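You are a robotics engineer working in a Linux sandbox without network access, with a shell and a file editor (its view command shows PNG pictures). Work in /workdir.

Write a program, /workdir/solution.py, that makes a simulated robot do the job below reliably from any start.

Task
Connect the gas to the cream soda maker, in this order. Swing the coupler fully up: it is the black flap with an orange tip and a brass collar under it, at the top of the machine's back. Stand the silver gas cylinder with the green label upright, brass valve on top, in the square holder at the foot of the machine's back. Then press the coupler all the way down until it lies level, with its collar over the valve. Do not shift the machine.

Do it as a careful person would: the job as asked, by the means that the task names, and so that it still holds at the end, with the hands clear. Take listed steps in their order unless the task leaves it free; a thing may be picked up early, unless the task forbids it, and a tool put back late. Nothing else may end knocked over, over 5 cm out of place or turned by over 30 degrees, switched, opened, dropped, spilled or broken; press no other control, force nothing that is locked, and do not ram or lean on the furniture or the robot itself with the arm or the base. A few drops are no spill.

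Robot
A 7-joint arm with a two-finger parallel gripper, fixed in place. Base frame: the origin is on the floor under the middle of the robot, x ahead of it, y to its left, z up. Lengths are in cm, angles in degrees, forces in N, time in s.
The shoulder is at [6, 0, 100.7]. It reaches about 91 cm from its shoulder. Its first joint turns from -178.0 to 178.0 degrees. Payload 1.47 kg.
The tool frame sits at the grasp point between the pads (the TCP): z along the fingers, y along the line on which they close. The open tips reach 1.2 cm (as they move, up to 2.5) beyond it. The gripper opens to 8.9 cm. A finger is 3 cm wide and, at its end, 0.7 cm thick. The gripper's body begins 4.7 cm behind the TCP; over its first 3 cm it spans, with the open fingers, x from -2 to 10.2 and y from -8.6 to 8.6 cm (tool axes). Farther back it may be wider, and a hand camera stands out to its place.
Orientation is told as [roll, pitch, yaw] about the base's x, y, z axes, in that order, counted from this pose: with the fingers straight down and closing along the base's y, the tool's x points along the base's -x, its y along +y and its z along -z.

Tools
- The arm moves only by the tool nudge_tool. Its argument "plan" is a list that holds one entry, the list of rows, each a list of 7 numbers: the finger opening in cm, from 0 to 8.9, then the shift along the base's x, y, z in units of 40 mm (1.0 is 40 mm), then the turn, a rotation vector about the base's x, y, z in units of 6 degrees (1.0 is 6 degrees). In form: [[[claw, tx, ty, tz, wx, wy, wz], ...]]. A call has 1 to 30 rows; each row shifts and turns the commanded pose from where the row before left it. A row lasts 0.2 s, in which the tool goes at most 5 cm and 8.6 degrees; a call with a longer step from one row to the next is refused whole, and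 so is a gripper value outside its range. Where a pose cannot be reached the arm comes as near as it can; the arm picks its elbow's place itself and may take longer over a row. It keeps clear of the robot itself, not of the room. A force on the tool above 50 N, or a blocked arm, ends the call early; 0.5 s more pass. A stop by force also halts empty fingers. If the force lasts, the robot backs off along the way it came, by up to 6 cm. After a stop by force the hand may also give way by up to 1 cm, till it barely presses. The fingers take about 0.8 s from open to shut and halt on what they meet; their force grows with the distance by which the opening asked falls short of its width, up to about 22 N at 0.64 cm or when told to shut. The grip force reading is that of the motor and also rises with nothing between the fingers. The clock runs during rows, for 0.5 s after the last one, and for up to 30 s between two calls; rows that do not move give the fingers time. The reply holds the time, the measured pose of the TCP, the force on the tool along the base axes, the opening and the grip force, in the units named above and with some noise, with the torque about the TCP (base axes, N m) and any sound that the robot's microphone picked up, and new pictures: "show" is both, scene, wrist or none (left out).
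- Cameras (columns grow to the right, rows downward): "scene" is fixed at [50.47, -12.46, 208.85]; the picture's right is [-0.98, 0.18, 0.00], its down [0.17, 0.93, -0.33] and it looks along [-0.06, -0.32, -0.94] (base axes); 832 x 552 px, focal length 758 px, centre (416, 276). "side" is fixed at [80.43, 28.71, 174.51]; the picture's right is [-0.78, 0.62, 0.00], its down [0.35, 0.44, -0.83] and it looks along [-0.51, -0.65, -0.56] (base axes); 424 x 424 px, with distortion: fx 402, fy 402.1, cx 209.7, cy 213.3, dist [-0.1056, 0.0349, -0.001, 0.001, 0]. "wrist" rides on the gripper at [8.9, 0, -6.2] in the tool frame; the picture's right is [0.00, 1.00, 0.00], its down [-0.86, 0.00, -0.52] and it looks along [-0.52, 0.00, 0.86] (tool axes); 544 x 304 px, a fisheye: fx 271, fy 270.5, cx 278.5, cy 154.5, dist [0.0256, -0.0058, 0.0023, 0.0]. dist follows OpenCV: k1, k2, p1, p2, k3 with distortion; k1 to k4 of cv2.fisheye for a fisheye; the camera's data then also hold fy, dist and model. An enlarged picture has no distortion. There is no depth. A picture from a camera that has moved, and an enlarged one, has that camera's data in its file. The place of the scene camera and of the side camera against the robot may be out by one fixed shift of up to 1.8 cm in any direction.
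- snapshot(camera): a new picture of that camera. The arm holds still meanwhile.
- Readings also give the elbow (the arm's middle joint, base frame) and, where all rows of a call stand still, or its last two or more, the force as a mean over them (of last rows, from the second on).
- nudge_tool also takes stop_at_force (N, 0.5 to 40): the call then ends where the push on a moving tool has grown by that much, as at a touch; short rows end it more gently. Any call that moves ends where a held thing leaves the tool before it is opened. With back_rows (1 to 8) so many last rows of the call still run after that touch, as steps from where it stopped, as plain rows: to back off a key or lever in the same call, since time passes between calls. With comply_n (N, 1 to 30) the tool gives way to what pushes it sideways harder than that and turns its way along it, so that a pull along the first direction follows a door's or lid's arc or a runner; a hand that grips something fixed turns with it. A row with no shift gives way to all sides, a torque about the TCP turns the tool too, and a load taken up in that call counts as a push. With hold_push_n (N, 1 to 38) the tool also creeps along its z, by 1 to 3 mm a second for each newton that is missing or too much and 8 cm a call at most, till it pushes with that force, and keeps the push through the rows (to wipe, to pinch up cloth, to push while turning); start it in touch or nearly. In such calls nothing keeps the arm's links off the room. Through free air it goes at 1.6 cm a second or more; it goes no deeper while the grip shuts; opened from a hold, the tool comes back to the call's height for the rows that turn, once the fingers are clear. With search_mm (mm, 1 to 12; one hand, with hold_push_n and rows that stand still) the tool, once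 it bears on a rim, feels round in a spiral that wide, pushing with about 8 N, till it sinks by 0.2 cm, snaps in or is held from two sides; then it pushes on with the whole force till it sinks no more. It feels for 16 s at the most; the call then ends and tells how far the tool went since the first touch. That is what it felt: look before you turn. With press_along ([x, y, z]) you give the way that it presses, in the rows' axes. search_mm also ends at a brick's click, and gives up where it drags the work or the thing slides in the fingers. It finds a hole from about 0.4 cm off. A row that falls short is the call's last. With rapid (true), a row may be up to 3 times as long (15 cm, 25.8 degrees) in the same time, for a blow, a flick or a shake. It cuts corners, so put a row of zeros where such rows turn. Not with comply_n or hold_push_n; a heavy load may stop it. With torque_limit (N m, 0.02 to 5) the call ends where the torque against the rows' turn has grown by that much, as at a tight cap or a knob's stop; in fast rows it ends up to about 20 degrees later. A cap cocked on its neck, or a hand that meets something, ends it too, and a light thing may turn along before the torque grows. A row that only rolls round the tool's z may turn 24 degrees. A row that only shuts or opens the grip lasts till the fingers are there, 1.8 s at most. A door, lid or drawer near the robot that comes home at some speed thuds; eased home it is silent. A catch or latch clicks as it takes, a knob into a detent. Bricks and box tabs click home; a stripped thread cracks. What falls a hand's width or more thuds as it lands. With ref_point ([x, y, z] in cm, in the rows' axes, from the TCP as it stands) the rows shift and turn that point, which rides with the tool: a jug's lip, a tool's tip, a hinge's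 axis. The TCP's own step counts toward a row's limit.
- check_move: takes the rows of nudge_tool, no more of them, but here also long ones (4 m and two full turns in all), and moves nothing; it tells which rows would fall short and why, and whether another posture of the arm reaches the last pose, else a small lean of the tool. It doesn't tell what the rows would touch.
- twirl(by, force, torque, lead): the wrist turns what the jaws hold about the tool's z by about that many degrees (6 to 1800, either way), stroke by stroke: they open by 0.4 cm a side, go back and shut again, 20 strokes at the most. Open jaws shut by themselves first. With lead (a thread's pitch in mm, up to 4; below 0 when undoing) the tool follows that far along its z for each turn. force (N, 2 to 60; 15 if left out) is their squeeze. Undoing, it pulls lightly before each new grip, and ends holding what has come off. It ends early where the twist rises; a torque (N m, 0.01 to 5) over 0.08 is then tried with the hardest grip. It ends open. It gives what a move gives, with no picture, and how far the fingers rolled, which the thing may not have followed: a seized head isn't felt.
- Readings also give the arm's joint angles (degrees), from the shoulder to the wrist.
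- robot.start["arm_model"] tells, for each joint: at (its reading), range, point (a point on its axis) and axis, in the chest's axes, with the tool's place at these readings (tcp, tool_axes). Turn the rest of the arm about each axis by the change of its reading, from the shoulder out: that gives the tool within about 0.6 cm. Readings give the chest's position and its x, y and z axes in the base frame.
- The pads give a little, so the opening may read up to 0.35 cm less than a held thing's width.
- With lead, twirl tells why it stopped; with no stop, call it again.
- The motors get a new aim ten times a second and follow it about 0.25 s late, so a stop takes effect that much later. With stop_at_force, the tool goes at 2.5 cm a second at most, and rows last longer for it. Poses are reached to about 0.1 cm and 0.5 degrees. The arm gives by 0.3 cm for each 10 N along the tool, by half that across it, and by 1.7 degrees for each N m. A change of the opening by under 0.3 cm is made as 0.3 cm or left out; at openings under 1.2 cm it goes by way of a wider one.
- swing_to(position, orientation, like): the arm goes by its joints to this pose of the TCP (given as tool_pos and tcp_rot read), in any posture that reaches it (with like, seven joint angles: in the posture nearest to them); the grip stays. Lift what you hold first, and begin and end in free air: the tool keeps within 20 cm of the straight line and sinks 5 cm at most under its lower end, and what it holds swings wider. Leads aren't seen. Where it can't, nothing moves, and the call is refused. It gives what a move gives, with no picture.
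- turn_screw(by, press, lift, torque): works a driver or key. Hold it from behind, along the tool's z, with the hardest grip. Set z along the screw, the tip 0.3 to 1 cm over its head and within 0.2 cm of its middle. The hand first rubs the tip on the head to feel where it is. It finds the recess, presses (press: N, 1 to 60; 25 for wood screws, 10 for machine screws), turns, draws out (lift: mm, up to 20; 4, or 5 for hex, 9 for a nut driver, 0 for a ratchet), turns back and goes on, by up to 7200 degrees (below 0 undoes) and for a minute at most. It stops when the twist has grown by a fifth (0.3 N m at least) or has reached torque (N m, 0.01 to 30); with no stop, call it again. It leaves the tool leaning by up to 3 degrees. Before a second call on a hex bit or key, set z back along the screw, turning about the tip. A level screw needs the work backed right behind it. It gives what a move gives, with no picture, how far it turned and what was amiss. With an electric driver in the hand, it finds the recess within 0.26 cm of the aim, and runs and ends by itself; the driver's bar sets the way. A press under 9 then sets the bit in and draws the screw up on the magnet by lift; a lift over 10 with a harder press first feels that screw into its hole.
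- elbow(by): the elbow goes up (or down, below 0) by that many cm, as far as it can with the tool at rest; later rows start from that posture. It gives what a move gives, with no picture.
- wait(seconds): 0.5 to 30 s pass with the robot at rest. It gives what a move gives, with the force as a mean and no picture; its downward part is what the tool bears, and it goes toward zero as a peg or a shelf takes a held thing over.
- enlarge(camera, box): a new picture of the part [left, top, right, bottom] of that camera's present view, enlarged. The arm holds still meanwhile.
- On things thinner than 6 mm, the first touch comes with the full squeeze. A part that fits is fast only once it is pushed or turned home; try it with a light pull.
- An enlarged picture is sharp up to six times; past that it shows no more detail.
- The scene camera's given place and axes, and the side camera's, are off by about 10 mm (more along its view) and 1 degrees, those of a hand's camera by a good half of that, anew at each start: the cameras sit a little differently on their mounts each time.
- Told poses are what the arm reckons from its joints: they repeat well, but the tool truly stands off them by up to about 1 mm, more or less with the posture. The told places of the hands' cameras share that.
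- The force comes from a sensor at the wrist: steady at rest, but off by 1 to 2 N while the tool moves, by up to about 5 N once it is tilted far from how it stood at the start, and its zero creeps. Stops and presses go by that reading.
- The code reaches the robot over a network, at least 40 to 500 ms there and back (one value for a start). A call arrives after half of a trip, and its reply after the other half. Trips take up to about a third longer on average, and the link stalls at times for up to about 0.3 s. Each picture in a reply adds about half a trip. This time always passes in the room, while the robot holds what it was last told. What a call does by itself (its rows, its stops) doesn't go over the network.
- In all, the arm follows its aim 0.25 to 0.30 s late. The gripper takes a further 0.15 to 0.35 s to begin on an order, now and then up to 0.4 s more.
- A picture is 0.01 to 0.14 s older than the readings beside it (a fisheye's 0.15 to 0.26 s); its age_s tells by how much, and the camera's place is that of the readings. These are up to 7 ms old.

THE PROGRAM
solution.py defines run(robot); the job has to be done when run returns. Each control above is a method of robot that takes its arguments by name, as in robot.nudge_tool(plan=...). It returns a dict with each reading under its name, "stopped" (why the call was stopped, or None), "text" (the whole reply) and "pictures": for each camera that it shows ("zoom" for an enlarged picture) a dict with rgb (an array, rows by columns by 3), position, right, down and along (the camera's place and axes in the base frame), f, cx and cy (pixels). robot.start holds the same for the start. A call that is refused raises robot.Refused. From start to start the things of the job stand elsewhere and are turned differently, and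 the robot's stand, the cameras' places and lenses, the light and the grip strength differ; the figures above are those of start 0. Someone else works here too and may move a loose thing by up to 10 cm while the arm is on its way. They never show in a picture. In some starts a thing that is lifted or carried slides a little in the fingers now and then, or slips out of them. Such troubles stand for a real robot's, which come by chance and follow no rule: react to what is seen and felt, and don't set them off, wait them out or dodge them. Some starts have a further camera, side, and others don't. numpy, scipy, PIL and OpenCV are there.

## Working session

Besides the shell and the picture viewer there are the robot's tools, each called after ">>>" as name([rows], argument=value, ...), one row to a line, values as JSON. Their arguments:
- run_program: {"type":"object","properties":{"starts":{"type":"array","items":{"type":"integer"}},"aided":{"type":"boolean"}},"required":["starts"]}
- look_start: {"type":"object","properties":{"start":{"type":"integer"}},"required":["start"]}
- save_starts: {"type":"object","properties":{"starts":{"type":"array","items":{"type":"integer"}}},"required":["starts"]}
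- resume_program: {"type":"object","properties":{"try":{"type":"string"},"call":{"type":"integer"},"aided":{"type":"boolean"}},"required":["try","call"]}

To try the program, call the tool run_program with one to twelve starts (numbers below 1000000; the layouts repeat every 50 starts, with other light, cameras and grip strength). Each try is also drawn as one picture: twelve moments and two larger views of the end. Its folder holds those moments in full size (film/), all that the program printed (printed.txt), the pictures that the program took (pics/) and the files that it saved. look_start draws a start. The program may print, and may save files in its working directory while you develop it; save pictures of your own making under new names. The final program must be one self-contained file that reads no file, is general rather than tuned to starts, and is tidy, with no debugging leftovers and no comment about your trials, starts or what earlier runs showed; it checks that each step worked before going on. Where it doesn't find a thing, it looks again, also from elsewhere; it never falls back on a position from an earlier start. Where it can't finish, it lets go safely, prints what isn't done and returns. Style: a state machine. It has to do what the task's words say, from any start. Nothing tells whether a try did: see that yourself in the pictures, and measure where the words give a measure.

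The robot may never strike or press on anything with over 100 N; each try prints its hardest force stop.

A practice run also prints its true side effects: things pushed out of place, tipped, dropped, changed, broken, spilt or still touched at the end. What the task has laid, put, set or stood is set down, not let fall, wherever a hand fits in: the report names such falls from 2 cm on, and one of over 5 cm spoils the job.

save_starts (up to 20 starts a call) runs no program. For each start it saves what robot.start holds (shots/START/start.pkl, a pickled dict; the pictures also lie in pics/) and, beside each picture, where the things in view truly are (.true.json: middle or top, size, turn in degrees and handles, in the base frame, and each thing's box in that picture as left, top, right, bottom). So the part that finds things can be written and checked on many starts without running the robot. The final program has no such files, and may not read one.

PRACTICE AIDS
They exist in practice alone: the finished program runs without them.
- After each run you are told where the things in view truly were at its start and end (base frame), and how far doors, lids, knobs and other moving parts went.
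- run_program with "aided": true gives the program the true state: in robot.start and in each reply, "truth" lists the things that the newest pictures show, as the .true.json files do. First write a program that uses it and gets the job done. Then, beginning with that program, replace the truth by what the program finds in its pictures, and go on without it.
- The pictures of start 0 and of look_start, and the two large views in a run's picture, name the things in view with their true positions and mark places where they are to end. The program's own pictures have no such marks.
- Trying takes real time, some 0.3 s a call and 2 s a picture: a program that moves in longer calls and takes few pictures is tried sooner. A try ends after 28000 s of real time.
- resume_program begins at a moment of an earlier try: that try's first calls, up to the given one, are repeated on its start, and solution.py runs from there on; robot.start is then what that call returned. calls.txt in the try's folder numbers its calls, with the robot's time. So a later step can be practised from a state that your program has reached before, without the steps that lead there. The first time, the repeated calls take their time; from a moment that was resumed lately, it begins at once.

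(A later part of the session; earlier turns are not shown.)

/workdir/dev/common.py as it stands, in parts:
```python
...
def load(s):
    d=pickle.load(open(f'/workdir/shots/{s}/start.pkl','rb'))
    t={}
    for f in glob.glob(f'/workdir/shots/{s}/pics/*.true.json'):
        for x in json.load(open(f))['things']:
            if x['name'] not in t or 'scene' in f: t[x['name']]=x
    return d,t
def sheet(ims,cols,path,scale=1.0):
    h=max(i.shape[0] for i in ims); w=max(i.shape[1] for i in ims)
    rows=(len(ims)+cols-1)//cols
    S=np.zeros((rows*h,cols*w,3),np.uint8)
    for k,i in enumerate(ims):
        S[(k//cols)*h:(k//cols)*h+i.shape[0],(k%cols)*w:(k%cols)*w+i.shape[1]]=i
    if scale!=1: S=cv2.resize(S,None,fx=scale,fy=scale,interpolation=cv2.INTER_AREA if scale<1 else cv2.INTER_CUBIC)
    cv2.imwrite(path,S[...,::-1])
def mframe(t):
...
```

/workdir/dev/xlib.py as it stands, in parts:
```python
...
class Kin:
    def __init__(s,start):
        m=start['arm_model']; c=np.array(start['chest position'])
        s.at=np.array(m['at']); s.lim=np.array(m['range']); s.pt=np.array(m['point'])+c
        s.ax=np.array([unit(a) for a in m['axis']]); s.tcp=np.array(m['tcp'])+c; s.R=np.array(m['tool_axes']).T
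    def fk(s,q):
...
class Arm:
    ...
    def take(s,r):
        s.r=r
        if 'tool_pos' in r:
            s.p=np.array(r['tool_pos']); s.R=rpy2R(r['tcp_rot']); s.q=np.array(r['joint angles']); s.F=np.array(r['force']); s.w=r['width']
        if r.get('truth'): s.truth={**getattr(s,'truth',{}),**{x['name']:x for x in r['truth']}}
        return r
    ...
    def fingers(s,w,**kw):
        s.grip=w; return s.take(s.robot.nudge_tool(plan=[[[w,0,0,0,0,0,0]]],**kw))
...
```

View /workdir/dev/a.png

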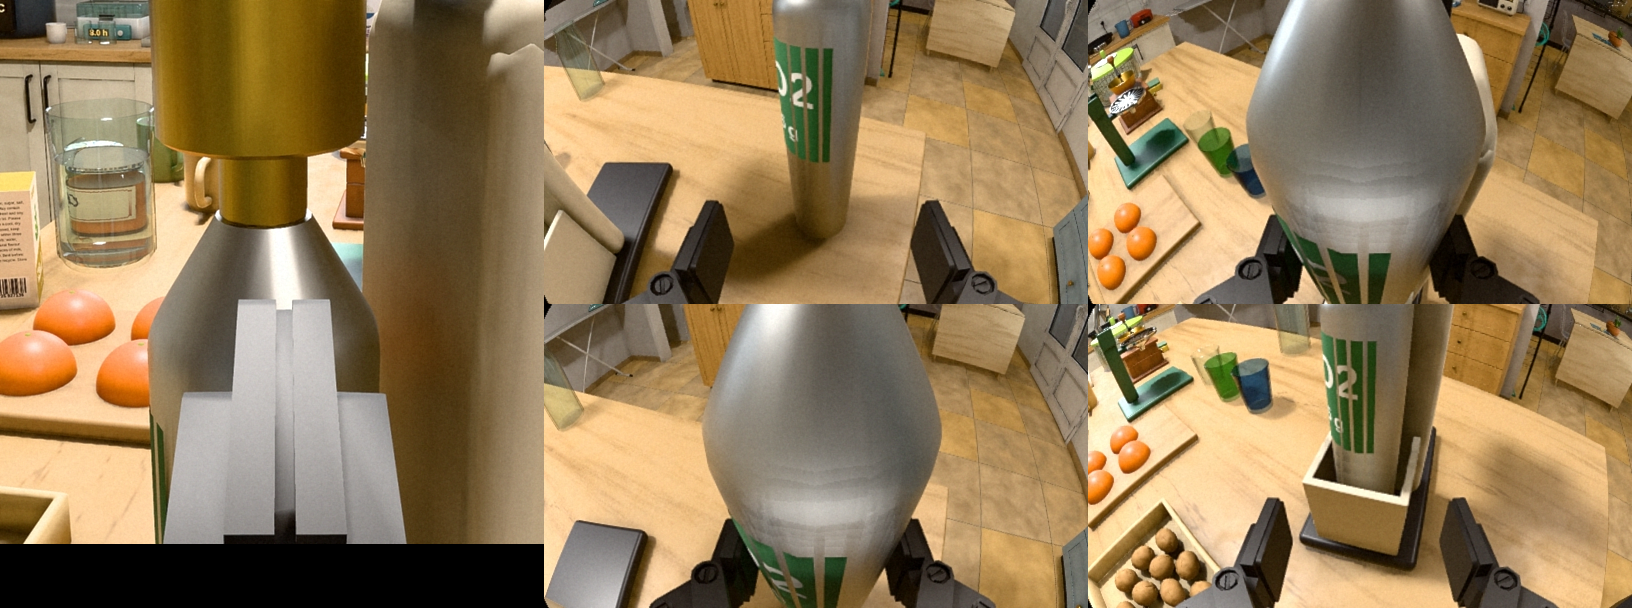

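```bash
mkdir -p /workdir/dev/src; cd /workdir/dev; python3 - <<'E'
from common import *
for s,px in ((20,(216,149)),(22,((1105-624)/.75,(1612-1242)/.75)),(4,((1102-624)/.75,(797-414)/.75))):
    c=load(s)[0]['pictures']['scene']; d=c['along']+c['right']*(px[0]-416)/c['f']+c['down']*(px[1]-276)/c['f']
    print(s,c['position']+d*(75-c['position'][2])/d[2])
ims=[]
for s in (14,20,26,27):
    ims.append(load(s)[0]['pictures']['side']['rgb'])
sheet(ims,4,'a.png',.9)
E
cat > src/a_geometry.py <<'E'
"""Connects the gas cylinder to the cream soda maker.

The machine and the cylinder are found by fitting their outlines to camera pictures; the same fit
calibrates the cameras. A state machine then swings the coupler up with the closed fingers, stands
the cylinder in the holder and presses the coupler home, checking each step before the next.

Lengths are in cm, angles in degrees and forces in N. The machine frame has its origin on the table
under the middle of the holder, x along the coupler's hinge, y out of the machine's back and z up.
"""
import itertools
from collections import Counter
from enum import Enum, auto

import cv2
import numpy as np
from scipy import ndimage, sparse
from scipy.sparse.csgraph import dijkstra
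from scipy.spatial import cKDTree
from scipy.spatial.transform import Rotation

# ------------------------------------------------------------------------------------------------
# Geometry
# ------------------------------------------------------------------------------------------------

X, Y, Z = np.eye(3)


def norm(v):
    return np.linalg.norm(v, axis=-1)


def dot(a, b):
    return np.sum(a * b, axis=-1)


def unit(v):
    return v / np.maximum(norm(v), 1e-9)[..., None]


def apply(matrix, v):
    return np.einsum("...ij,...j->...i", matrix, v)


def turn(axis, degrees=1.0):
    """Rotation matrices for the rotation vectors axis * degrees."""
    vectors = np.asarray(axis, float) * np.asarray(degrees, float)[..., None]
    matrices = Rotation.from_rotvec(vectors.reshape(-1, 3), degrees=True).as_matrix()
    return matrices.reshape(vectors.shape + (3,))


def turn_between(a, b):
    """The rotation vector that takes orientation a to orientation b."""
    return Rotation.from_matrix(b @ a.T).as_rotvec(degrees=True)


def angle_about(axis, a, b):
    """The angle about the axis that brings direction a round to direction b."""
    sine, cosine = dot(axis, np.cross(a, b)), dot(a, b) - dot(a, axis) * dot(b, axis)
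    return np.degrees(np.arctan2(sine, cosine))


def tilt_of(axis):
    return float(np.degrees(np.arccos(np.clip(axis[2], -1, 1))))


def wrap(degrees):
    return (degrees + 180) % 360 - 180


def grid(*ranges):
    return np.stack(np.meshgrid(*ranges, indexing="ij"), -1).reshape(-1, len(ranges))


def aim(heading, dip=0.0, roll=0.0):
    """Tool axes with the fingers along a heading, dipped below the level, the camera on top."""
    return turn(Z, heading) @ turn(Y, dip) @ np.column_stack([Z, -Y, X]) @ turn(Z, roll)


class Pose:
    """A place p with axes R. It maps points and other poses out of its own frame."""

    def __init__(self, p, R=np.eye(3)):
        self.p, self.R = np.asarray(p, float), R

    def __matmul__(self, other):
        return Pose(self.out(other.p), self.R @ other.R)

    def out(self, points):
        return np.asarray(points, float) @ self.R.T + self.p

    def into(self, points):
        return (np.asarray(points, float) - self.p) @ self.R

    def inverse(self):
        return Pose(-self.p @ self.R, self.R.T)

    def shifted(self, shift):
        return Pose(self.p + shift, self.R)

    def backed(self, distance):
        return self.shifted(-distance * self.R[:, 2])

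    def steps_to(self, goal, step, angle):
        """Evenly spaced poses on the straight way to the goal, the goal included."""
        shift, spin = goal.p - self.p, turn_between(self.R, goal.R)
        count = max(1, int(np.ceil(max(norm(shift) / step, norm(spin) / angle))))
        return [Pose(self.p + shift * k / count, turn(spin, k / count) @ self.R)
                for k in range(1, count + 1)]


def subdivide(start, poses, step, angle):
    steps = [start]
    for pose in poses:
        steps += steps[-1].steps_to(pose, step, angle)
    return steps


E
cat > src/b_shapes.py <<'E'
# ------------------------------------------------------------------------------------------------
# Shapes of the machine, the cylinder and the hand
# ------------------------------------------------------------------------------------------------

class Edges:
    """Samples of an outline: places, directions along and across it, and whether each one shows.

    Where `sign` is set, the picture is brighter (+1) or darker (-1) on the side `across` points to.
    """

    def __init__(self, points, along, across, shown=True, sign=0.0):
        self.points, self.along, self.across = np.broadcast_arrays(points, along, across)
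        self.shown = np.broadcast_to(shown, self.points.shape[:-1])
        self.sign = np.broadcast_to(sign, self.points.shape[:-1])

    @staticmethod
    def line(start, end, across, sign=0.0):
        start, end = np.array(start, float), np.array(end, float)
        share = np.linspace(0.06, 0.94, int(norm(end - start) / 0.7))[:, None]
        return Edges(start + share * (end - start), unit(end - start), across, True, sign)

    @staticmethod
    def join(parts):
        vectors = [np.concatenate([getattr(part, name) for part in parts], -2)
                   for name in ("points", "along", "across")]
        flags = [np.concatenate([getattr(part, name) for part in parts], -1)
                 for name in ("shown", "sign")]
        return Edges(*vectors, *flags)

    def placed(self, pose):
        return Edges(pose.out(self.points), self.along @ pose.R.T, self.across @ pose.R.T,
                     self.shown, self.sign)


class Box:
    """A box along the axes of its frame, with rounded edges."""

    def __init__(self, low, high, radius=0.0, sign=0.0):
        self.low, self.high = np.array(low, float), np.array(high, float)
        self.radius, self.sign = radius, sign
        middle, half = (self.low + self.high) / 2, (self.high - self.low) / 2 - radius
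        rows = []
        for k, first, second in itertools.product(range(3), (-1, 1), (-1, 1)):
            along, a, b = np.roll(np.eye(3), -k, axis=0) * [[1], [first], [second]]
            count = int(2 * half[k] / 0.7)
            rows += [(middle + half * (a + b + along * ((2 * i + 1) / count - 1)), along, a, b)
                     for i in range(count)]
        self.core, self.along, self.face_a, self.face_b = np.swapaxes(rows, 0, 1)

    def outline(self, eye):
        across = unit(np.cross(self.along, eye - self.core))
        across *= np.sign(dot(across, self.face_a + self.face_b))[:, None]
        shown = (dot(across, self.face_a) >= 0) & (dot(across, self.face_b) >= 0)
        return Edges(self.core + self.radius * across, self.along, across, shown, self.sign)

    def hides(self, eye, points):
        inset = 0.05 + 0.3 * self.radius
        rays = points - eye + 1e-9
        a, b = (self.low + inset - eye) / rays, (self.high - inset - eye) / rays
        enters, leaves = np.minimum(a, b).max(-1), np.maximum(a, b).min(-1)
        return (enters < leaves) & (enters < 1) & (leaves > 0)

    def distance(self, points):
        beyond = np.maximum(self.low + self.radius - points, points - self.high + self.radius)
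        return norm(np.maximum(beyond, 0)) - self.radius


class Lathe:
    """A turned shape: pieces of wall ((height, radius) at both ends, samples) and rims."""

    def __init__(self, walls, rims):
        rows = [(h0 + s * (h1 - h0), r0 + s * (r1 - r0), (r1 - r0) / (h1 - h0), side)
                for (h0, r0), (h1, r1), count in walls
                for s in np.linspace(0.08, 0.92, count) for side in (-1, 1)]
        self.walls, self.rims = np.array(rows).T, rims

    def outline(self, eye, foot, axis):
        """The outline from the eye; foot and axis may hold many placings at once."""
        foot, axis = (v[..., None, :] for v in np.broadcast_arrays(foot, axis))
        rise = dot(eye - foot, axis)
        offset = eye - foot - rise[..., None] * axis
        near, distance = unit(offset), np.maximum(norm(offset), 1e-6)
        side = np.cross(axis, near)
        height, radius, slope, hand = self.walls
        cosine = (radius + slope * (rise - height)) / distance
        sine = hand * np.sqrt(np.maximum(1 - cosine ** 2, 0))
        out = near * cosine[..., None] + side * sine[..., None]
        parts = [Edges(foot + axis * height[:, None] + out * radius[:, None],
                       unit(axis + out * slope[:, None]), out, np.abs(cosine) < 0.95)]
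        for height, radius, facing, steepness in self.rims:
            arc = np.linspace(-1.2, 1.2, 7)[:, None]
            out = facing * (near * np.cos(arc) + side * np.sin(arc))
            parts.append(Edges(foot + axis * height + out * radius, np.cross(axis, out), out,
                               rise - height > steepness * distance))
        return Edges.join(parts)


def holder_edges():
    lines = [Edges.line((x, 4.5, 2), (x, 4.5, 12), X * np.sign(x)) for x in (-4.55, 4.55)]
    for x, y, z, sign in ((4.55, 4.5, 12, 0), (3.8, 3.75, 12, 1), (4.55, 4.5, 2, -1)):
        lines += [Edges.line((-x, -3, z), (-x, y, z), -X, sign),
                  Edges.line((x, -3, z), (x, y, z), X, sign),
                  Edges.line((-x, y, z), (x, y, z), Y, sign)]
    return Edges.join(lines)


TABLE_HEIGHT = 90.0

# The machine's body, in the machine frame.
PLATE = Box((-6.9, -19.35, 0), (6.9, 5.4, 2), 0.6, sign=1)
COLUMN = Box((-5.47, -6.97, 0), (5.47, -3.98, 34), 1.3)
HEAD = Box((-5.5, -17.45, 29.4), (5.5, -3.95, 35), 1.95)
NOZZLE = Box((-3.5, -19.5, 25.5), (3.5, -9, 30), 0.5)
BUTTON = Box((-2, -14.4, 34), (2, -10.4, 35.8), 0.5)
WALLS = (Box((-4.55, -4, 2), (-3.8, 4.5, 12)), Box((3.8, -4, 2), (4.55, 4.5, 12)),
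         Box((-4.55, 3.75, 2), (4.55, 4.5, 12)))
HOLDER_EDGES = holder_edges()
HOLDER_FLOOR, HOLDER_RIM = 2.0, 12.0

# The coupler, in a frame on its hinge with y along the flap.
HINGE = np.array([0, -6.45, 35.7])
FLAP = Box((-1.95, -0.75, -0.6), (1.95, 8.97, 0.6), 0.38)
TIP = Box((-2, 8.6, -0.2), (2, 11.15, 0.65), 0.38)
COLLAR = Lathe([((-4.55, 2.45), (-1.2, 2.45), 5)], [(-4.55, 2.45, 1, -np.inf)])
COLLAR_BOX = Box((-2.45, 3.95, -4.55), (2.45, 8.85, 0), 1.2)
COLLAR_AT = np.array([0, 6.4, 0])
COUPLER_SHUT, COUPLER_OPEN = -3.0, 110.0

# The gas cylinder, from its foot up.
RADIUS, SHOULDER, NECK, LENGTH, VALVE_RADIUS = 3.0, 23.7, 27.0, 30.0, 1.06
CYLINDER = Lathe(
    [((0, RADIUS), (12, RADIUS), 6), ((12, RADIUS), (SHOULDER, RADIUS), 12),
     ((SHOULDER, RADIUS), (NECK, 1.13), 6), ((NECK, VALVE_RADIUS), (LENGTH, VALVE_RADIUS), 4)],
    [(LENGTH, VALVE_RADIUS, -1, -np.inf), (NECK, VALVE_RADIUS, 1, -np.inf),
     (SHOULDER, RADIUS, -1, 1.8), (0, RADIUS, 1, 0)])

# The hand, in the tool frame.
WIDE_OPEN = 8.9
HAND_CAMERA = np.array([8.9, 0, -6.2])
HAND_BALLS = np.array([(0, -2.2, -9.5, 4.3), (0, 2.2, -9.5, 4.3), (0, -2, -13, 4.5), (0, 2, -13, 4.5),
                       (8.6, 0, -7.5, 2.9), (6, 0, -11.5, 3), (0, 0, -17, 5), (0, 0, -21, 5),
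                       (0, 0, -25, 5.5)])


def finger_balls(opening):
    """Balls (x, y, z, radius) that cover the fingers."""
    rows = ((0.3, 0.8, 1.7), (0.8, -1.3, 1.9), (1.6, -3.6, 2.1), (1.9, -6.2, 2.4))
    return np.array([(0, side * (opening / 2 + y), z, r) for y, z, r in rows for side in (-1, 1)])


def placed_balls(pose, balls):
    return np.column_stack([pose.out(balls[:, :3]), balls[:, 3]])


def balls_hide(balls, eye, points):
    rays, offsets = points - eye, balls[:, :3] - eye
    depth = unit(rays) @ offsets.T
    hit = dot(offsets, offsets) - depth ** 2 < balls[:, 3] ** 2
    return (hit & (depth > 0) & (depth < norm(rays)[..., None])).any(-1)


class Machine:
    """The soda maker as it stands: x, y, z, yaw and the coupler's angle."""

    def __init__(self, state):
        self.state = np.array(state, float)
        self.frame = Pose(self.state[:3], turn(Z, self.state[3]))
        self.angle = self.state[4]
        self.coupler = self.frame @ Pose(HINGE, turn(X, self.angle))
        self.solids = [(self.frame, box) for box in (PLATE, COLUMN, HEAD, NOZZLE, BUTTON, *WALLS)]
        self.solids += [(self.coupler, box) for box in (FLAP, TIP, COLLAR_BOX)]

    def with_angle(self, angle):
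        return Machine([*self.state[:4], angle])

    def body_outline(self, eye):
        eye = self.frame.into(eye)
        parts = [box.outline(eye) for box in (PLATE, COLUMN, HEAD)] + [HOLDER_EDGES]
        return Edges.join(parts).placed(self.frame)

    def coupler_outline(self, eye):
        eye = self.coupler.into(eye)
        parts = [FLAP.outline(eye), TIP.outline(eye), COLLAR.outline(eye, COLLAR_AT, Z)]
        return Edges.join(parts).placed(self.coupler)

    def outline(self, eye):
        return Edges.join([self.body_outline(eye), self.coupler_outline(eye)])

    def hides(self, eye, points):
        return np.any([box.hides(at.into(eye), at.into(points)) for at, box in self.solids], 0)

    def distance(self, points):
        return np.min([box.distance(at.into(points)) for at, box in self.solids], 0)


class Cylinder:
    """The gas cylinder: the middle of its foot, and the direction to its valve."""

    def __init__(self, foot, axis=Z):
        self.foot, self.axis = np.asarray(foot, float), np.asarray(axis, float)

    def at(self, height):
        return self.foot + height * self.axis

    def placed(self, pose):
        return Cylinder(pose.out(self.foot), pose.R @ self.axis)

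    def outline(self, eye):
        return CYLINDER.outline(eye, self.foot, self.axis)

    def balls(self):
        rows = [(h, RADIUS + 0.2) for h in np.linspace(2.5, SHOULDER - 0.7, 10)] + [(28.5, 1.7)]
        return np.array([(*self.at(height), radius) for height, radius in rows])

    def distance(self, points):
        balls = self.balls()
        return (norm(points[..., None, :] - balls[:, :3]) - balls[:, 3]).min(-1)


E
```

```text
20 [-10.09142934  15.39953213  75.        ]
22 [-9.62190983 13.66431948 75.        ]
4 [-11.47927137  17.4629885   75.        ]
```

View /workdir/dev/a.png

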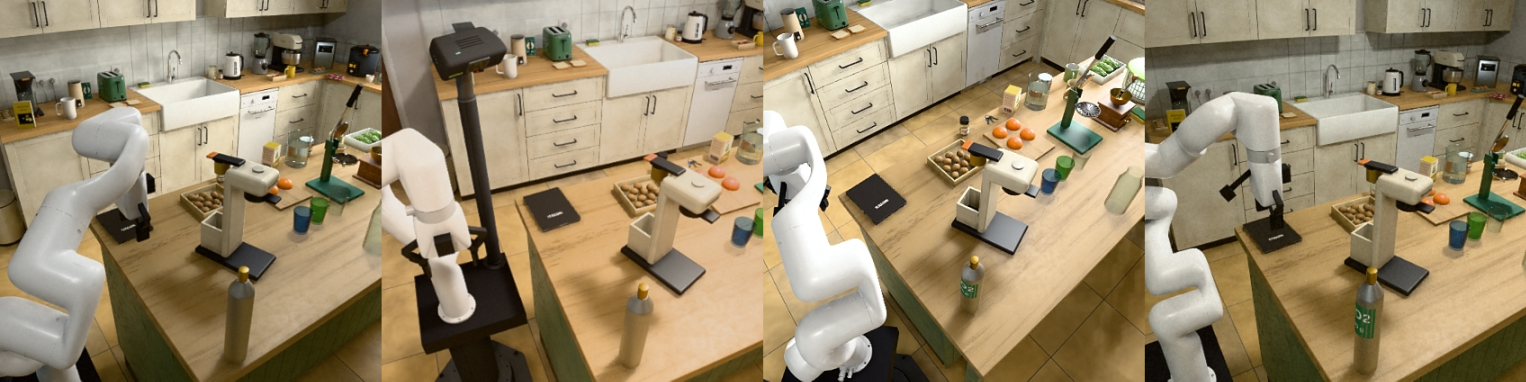

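```bash
cd /workdir/dev; sed -i 's/(8.6, 0, -7.5, 2.9), (6, 0, -11.5, 3), (0, 0, -17, 5), (0, 0, -21, 5),/(8.8, 0, -7.5, 3.2), (7, 0, -12, 3), (4.5, 0, -16, 3), (0, 0, -17, 5),/; s/^                       (0, 0, -25, 5.5)\])/                       (0, 0, -21, 5), (0, 0, -25, 5.5)])/' src/b_shapes.py
cat > src/c_arm.py <<'E'
# ------------------------------------------------------------------------------------------------
# The arm: postures that follow a route, and the moves themselves
# ------------------------------------------------------------------------------------------------

class Setback(Exception):
    """A step did not go as planned."""


class Kinematics:
    """The arm's joints, from the robot's own description of them."""

    MAST = np.array([-10.5, 15.5])

    def __init__(self, start):
        model = start["arm_model"]
        chest = Pose(start["chest position"], np.array(start["chest axes"]).T)
        self.zero, self.limits = np.array(model["at"]), np.array(model["range"])
        self.points = chest.out(model["point"])
        self.axes = unit(np.array(model["axis"]) @ chest.R.T)
        self.tool = chest @ Pose(model["tcp"], np.array(model["tool_axes"]).T)
        self.shoulder = self.points[1]

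    def forward(self, joints):
        """The tool's places and axes, and a point on each joint, for rows of joint angles."""
        R, p, points = np.eye(3), np.zeros((len(joints), 3)), []
        for axis, point, angles in zip(self.axes, self.points, (joints - self.zero).T):
            points.append(apply(R, point) + p)
            R = R @ turn(axis, angles)
            p = points[-1] - apply(R, point)
        return apply(R, self.tool.p) + p, R @ self.tool.R, np.stack(points, 1)

    def link_balls(self, joints):
        """Balls (x, y, z, radius) that cover the upper arm and the forearm, for each row."""
        points = self.forward(joints)[2]
        shoulder, elbow, wrist = points[:, 1], points[:, 3], points[:, 4]
        centres = [shoulder + s * (elbow - shoulder) for s in (0.4, 0.7)]
        centres += [elbow + s * (wrist - elbow) for s in np.linspace(0, 1, 6)]
        return np.insert(np.stack(centres, 1), 3, 7.5, axis=2)

    def postures(self, pose):
        """All postures that reach the pose, sampled along the angle of the last joint."""
        axis, point, shoulder = self.axes, self.points, self.shoulder
        moved = pose @ self.tool.inverse()
        last = np.arange(*self.limits[6], 2.0) - self.zero[6]
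        unroll = turn(axis[6], -last)
        reach = moved.out(point[6] + unroll @ (point[4] - point[6])) - shoulder
        wrist_axes = moved.R @ unroll

        bends = np.linspace(*self.limits[3], 200) - self.zero[3]
        spans = norm(point[3] + turn(axis[3], bends) @ (point[4] - point[3]) - shoulder)
        folded = slice(None, spans.argmax(), -1)
        bend = np.interp(norm(reach), spans[folded], bends[folded])
        within = (norm(reach) < spans.max() - 0.7) & (norm(reach) > spans[-1])
        elbow = turn(axis[3], bend)

        line = unit(reach)
        at_rest = unit(point[3] + elbow @ (point[4] - point[3]) - shoulder)
        normal = unit(np.cross(at_rest, line))
        aligned = turn(normal, angle_about(normal, at_rest, line))
        forearm, pitch_axis = aligned @ elbow @ axis[4], wrist_axes @ axis[5]
        spread = norm(np.cross(forearm, line)) * norm(np.cross(pitch_axis, line))
        cosine = -dot(forearm, line) * dot(pitch_axis, line) / np.maximum(spread, 1e-9)
        within &= np.abs(cosine) <= 1

        found = []
        for swivel_side, lean in itertools.product((-1, 1), repeat=2):
            swivel = swivel_side * np.degrees(np.arccos(np.clip(cosine, -1, 1)))
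            upper = turn(line, angle_about(line, forearm, pitch_axis) + swivel) @ aligned
            wrist = np.swapaxes(upper @ elbow, 1, 2) @ wrist_axes
            fifth = angle_about(axis[4], axis[5], wrist @ axis[5])
            sixth = angle_about(axis[5], axis[4] @ wrist, axis[4])
            first = angle_about(axis[0], axis[1], lean * np.cross(axis[0], upper @ axis[2]))
            rest = turn(axis[0], -first) @ upper
            second = angle_about(axis[1], axis[2], rest @ axis[2])
            third = angle_about(axis[2], axis[1] @ rest, axis[1])
            changes = np.column_stack([first, second, third, bend, fifth, sixth, last])
            found.append(wrap(changes + self.zero)[within])
        found = np.concatenate(found)
        return found[self.margin(found) > 3]

    def margin(self, joints):
        return np.minimum(joints - self.limits[:, 0], self.limits[:, 1] - joints).min(-1)


class Planner:
    """Picks postures along a route of tool poses: clear of the room and of the joints' limits."""

    JOINT_STEP = 28.0

    def __init__(self, kinematics, obstacles):
        self.kinematics, self.obstacles = kinematics, obstacles

    def gap(self, balls, table_margin=0.0):
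        """The least gap between balls (in the last two axes) and the room."""
        centres, radii = balls[..., :3], balls[..., 3]
        gaps = [thing.distance(centres) for thing in self.obstacles]
        return (np.min([centres[..., 2] - TABLE_HEIGHT - table_margin, *gaps], 0) - radii).min(-1)

    def hand_gap(self, poses, opening):
        balls = np.vstack([HAND_BALLS, finger_balls(opening)])
        return self.gap(np.array([placed_balls(pose, balls) for pose in poses])).min()

    def link_gap(self, joints):
        balls = self.kinematics.link_balls(joints)
        to_mast = (norm(balls[..., :2] - Kinematics.MAST) - balls[..., 3]).min(-1) - 2.5
        return np.minimum(self.gap(balls, table_margin=2.5), to_mast)

    def options(self, pose, steered):
        """Clear postures at a pose, and a cost for each.

        Where the robot steers its own elbow it keeps it high and needs room in every joint.
        """
        joints = self.kinematics.postures(pose)
        if len(joints) == 0:
            return joints, np.zeros(0)
        gap = self.link_gap(joints)
        joints, gap = joints[gap > 0], gap[gap > 0]
        if len(joints) == 0:
            return joints, np.zeros(0)
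        elbow_drop = 30 - self.kinematics.forward(joints)[2][:, 3, 2] + self.kinematics.shoulder[2]
        cost = (0.4 * elbow_drop + 2.0 * np.maximum(5 - gap, 0)
                + 0.6 * np.maximum(25 - self.kinematics.margin(joints), 0)
                + 0.6 * np.maximum(60 - joints[:, 3], 0))
        return joints, 0.01 + np.maximum(cost, 0) * (3.0 if steered else 0.5)

    def plan(self, joints, route, ahead=()):
        """Postures from `joints` along the route, such that the poses ahead can follow on.

        Returns the postures for the route and their cost, or (None, inf).
        """
        poses = route + list(ahead)
        layers = [(joints[None], np.zeros(1))]
        layers += [self.options(pose, k >= len(route) - 1) for k, pose in enumerate(poses)]
        if not all(len(cost) for _, cost in layers):
            return None, np.inf
        first = np.cumsum([0] + [len(cost) for _, cost in layers])
        trees = [cKDTree(postures) for postures, _ in layers]
        links = []
        for a, b in [(k, k + 1) for k in range(len(poses))] + [(k, k) for k in range(1, len(route) + 1)]:
            near = trees[a].sparse_distance_matrix(trees[b], self.JOINT_STEP, np.inf, "ndarray")
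            i, j = near["i"], near["j"]
            length = norm(layers[a][0][i] - layers[b][0][j])
            cost = length * (1 + length / 40) + layers[b][1][j] * (1 if a != b else length / 20)
            links.append((cost + 1e-3, first[a] + i, first[b] + j))
        cost, i, j = map(np.concatenate, zip(*links))
        graph = sparse.csr_matrix((cost, (i, j)), shape=(first[-1], first[-1]))
        total, before = dijkstra(graph, indices=0, return_predecessors=True)
        nodes = [first[-2] + total[first[-2]:].argmin()]
        if not np.isfinite(total[nodes[0]]):
            return None, np.inf
        while nodes[-1] != 0:
            nodes.append(before[nodes[-1]])
        postures = np.concatenate([postures for postures, _ in layers])
        stops = [(poses[max(np.searchsorted(first, node, "right") - 2, 0)], postures[node])
                 for node in reversed(nodes) if node < first[len(route) + 1]]
        return stops, total[nodes[0]]

    def stride(self, stops, slack):
        """How many stops one even turn of the joints may cover without leaving the route."""
        for last in range(len(stops) - 1, 1, -1):
            joints = np.linspace(stops[0][1], stops[last][1], 12)
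            places, axes, _ = self.kinematics.forward(joints)
            route = subdivide(stops[0][0], [pose for pose, _ in stops[1:last + 1]], 1.0, 3.0)
            off = norm(places[:, None] - [pose.p for pose in route])
            off = np.hypot(off, 12 * norm(norm(axes[:, None] - [pose.R for pose in route])))
            if off.min(1).max() < slack and self.link_gap(joints).min() > 0:
                return last
        return 1


class Arm:
    """Moves the tool and keeps the newest readings."""

    FINGERS_DOWN = np.diag([-1.0, 1.0, -1.0])

    def __init__(self, robot):
        self.robot, self.kinematics = robot, Kinematics(robot.start)
        self.grip = WIDE_OPEN
        self.read(robot.start)
        self.commanded = self.pose

    def read(self, reply):
        axes = Rotation.from_euler("xyz", reply["tcp_rot"], degrees=True).as_matrix()
        self.pose = Pose(reply["tool_pos"], axes @ self.FINGERS_DOWN)
        self.joints, self.force = np.array(reply["joint angles"]), np.array(reply["force"])
        self.opening, self.stopped = reply["width"], reply["stopped"]

    def send(self, rows, **limits):
        rows = [[float(value) for value in (self.grip, *row)] for row in rows]
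        self.read(self.robot.nudge_tool(plan=[rows], **limits))

    def set_fingers(self, opening):
        self.grip = opening
        self.send([np.zeros(6)])

    def settle(self, seconds=0.6):
        self.read(self.robot.wait(seconds=seconds))

    def line(self, poses, speed, may_lag=False, **limits):
        """Goes straight from pose to pose at a speed in cm/s; False if it was stopped on the way."""
        steps = subdivide(self.commanded, poses, speed / 5, min(speed / 2, 7.0))
        rows = [[*(b.p - a.p) / 4, *turn_between(a.R, b.R) / 6] for a, b in zip(steps, steps[1:])]
        for first in range(0, len(rows), 30):
            self.send(rows[first:first + 30], **limits)
            self.commanded = steps[min(first + 30, len(rows))]
            if self.stopped or not (may_lag or self.is_at(self.commanded)):
                self.commanded = self.pose
                return False
        return True

    def is_at(self, pose):
        return norm(self.pose.p - pose.p) < 0.8 and norm(turn_between(self.pose.R, pose.R)) < 3

    def swing(self, pose, joints):
        sx, sy, sz = pose.R @ self.FINGERS_DOWN
        yaw, pitch = np.arctan2(sy[0], sx[0]), np.arctan2(-sz[0], np.hypot(sx[0], sy[0]))
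        _, cosine, sine = np.cos(yaw) * sy - np.sin(yaw) * sx
        orientation = np.degrees([np.arctan2(-sine, cosine), pitch, yaw])
        try:
            self.read(self.robot.swing_to(position=pose.p.tolist(), orientation=orientation.tolist(),
                                          like=joints.tolist()))
        except self.robot.Refused as refusal:
            raise Setback(f"the arm refused a swing: {refusal}") from None
        arrived = not self.stopped and self.is_at(pose)
        self.commanded = pose if arrived else self.pose
        if not arrived:
            raise Setback(f"a swing ended early: {self.stopped}")

    def travel(self, planner, routes, ahead=(), slack=2.0):
        """Follows the first of the routes that is clear and can be reached."""
        for corners in routes:
            route = subdivide(self.commanded, corners, 3.0, 8.0)
            least = min(planner.hand_gap([pose], self.opening) for pose in (route[0], route[-1]))
            if least < -1.5 or planner.hand_gap(route, self.opening) < min(least - 0.3, 1.5):
                continue
            stops, _ = planner.plan(self.joints, route, ahead)
            if stops is None:
                continue
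            while len(stops) > 1:
                stops = stops[planner.stride([(self.commanded, self.joints)] + stops[1:], slack):]
                self.swing(*stops[0])
            return
        raise Setback("no clear way for the arm")


E
cat src/a_geometry.py src/b_shapes.py src/c_arm.py > sol.py
cat > k2.py <<'E'
from common import load,mframe
from sol import *
import time
np.set_printoptions(precision=1,suppress=True,linewidth=160)
d,t=load(19); K=Kinematics(d); o,M,yaw=mframe(t); m=Machine([*o,yaw,-3])
p=m.frame@Pose([0,0,30],aim(-75,15))
t0=time.time(); q=K.postures(p); print(len(q),time.time()-t0)
P,R,_=K.forward(q); print(np.abs(P-p.p).max(),np.abs(R-p.R).max())
pl=Planner(K,[m]); s=Pose(d['tool_pos'],Arm.FINGERS_DOWN)
def cam(c,h,dip,r): R=aim(h,dip,r); return m.frame@Pose(np.array(c)-R@HAND_CAMERA,R)
route=subdivide(s,[s.shifted([0,0,9]),cam((-26,20,48),-40,65,-140),cam((-22,18,52),-45,20,0)],3,8)
t0=time.time(); st,c=pl.plan(np.array(d['joint angles']),route); print(len(route),c,time.time()-t0)
while len(st)>1:
    st=st[pl.stride(st,2.0):]; print(m.frame.into(st[0][0].p),st[0][1])
print(time.time()-t0)
E
python3 k2.py
```

```text
220 0.004889726638793945
0.00825819666880534 7.327394657292291e-05
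38 487.159111559258 0.16354608535766602
[-22.4  48.3  42. ] [  80.8  -34.4  -36.8   68.6  -29.4  136.3 -153. ]
[-22.7  29.1  43.6] [  46.9  -44.5  -26.7   75.   -42.8  130.8 -135. ]
[-22.9  10.   45.3] [  30.2  -42.4  -39.2   69.4  -54.5  116.2 -117. ]
[-21.7  12.5  43.7] [ 13.9 -62.7 -30.4 101.3 -49.8  86.8 -53. ]
[-20.5  15.1  42.1] [  2.3 -71.8 -25.9 128.4 -69.   65.   21. ]
[-20.   16.   41.5] [ -5.2 -67.4 -22.6 133.1 -73.9  61.9  51. ]
0.3134942054748535
```

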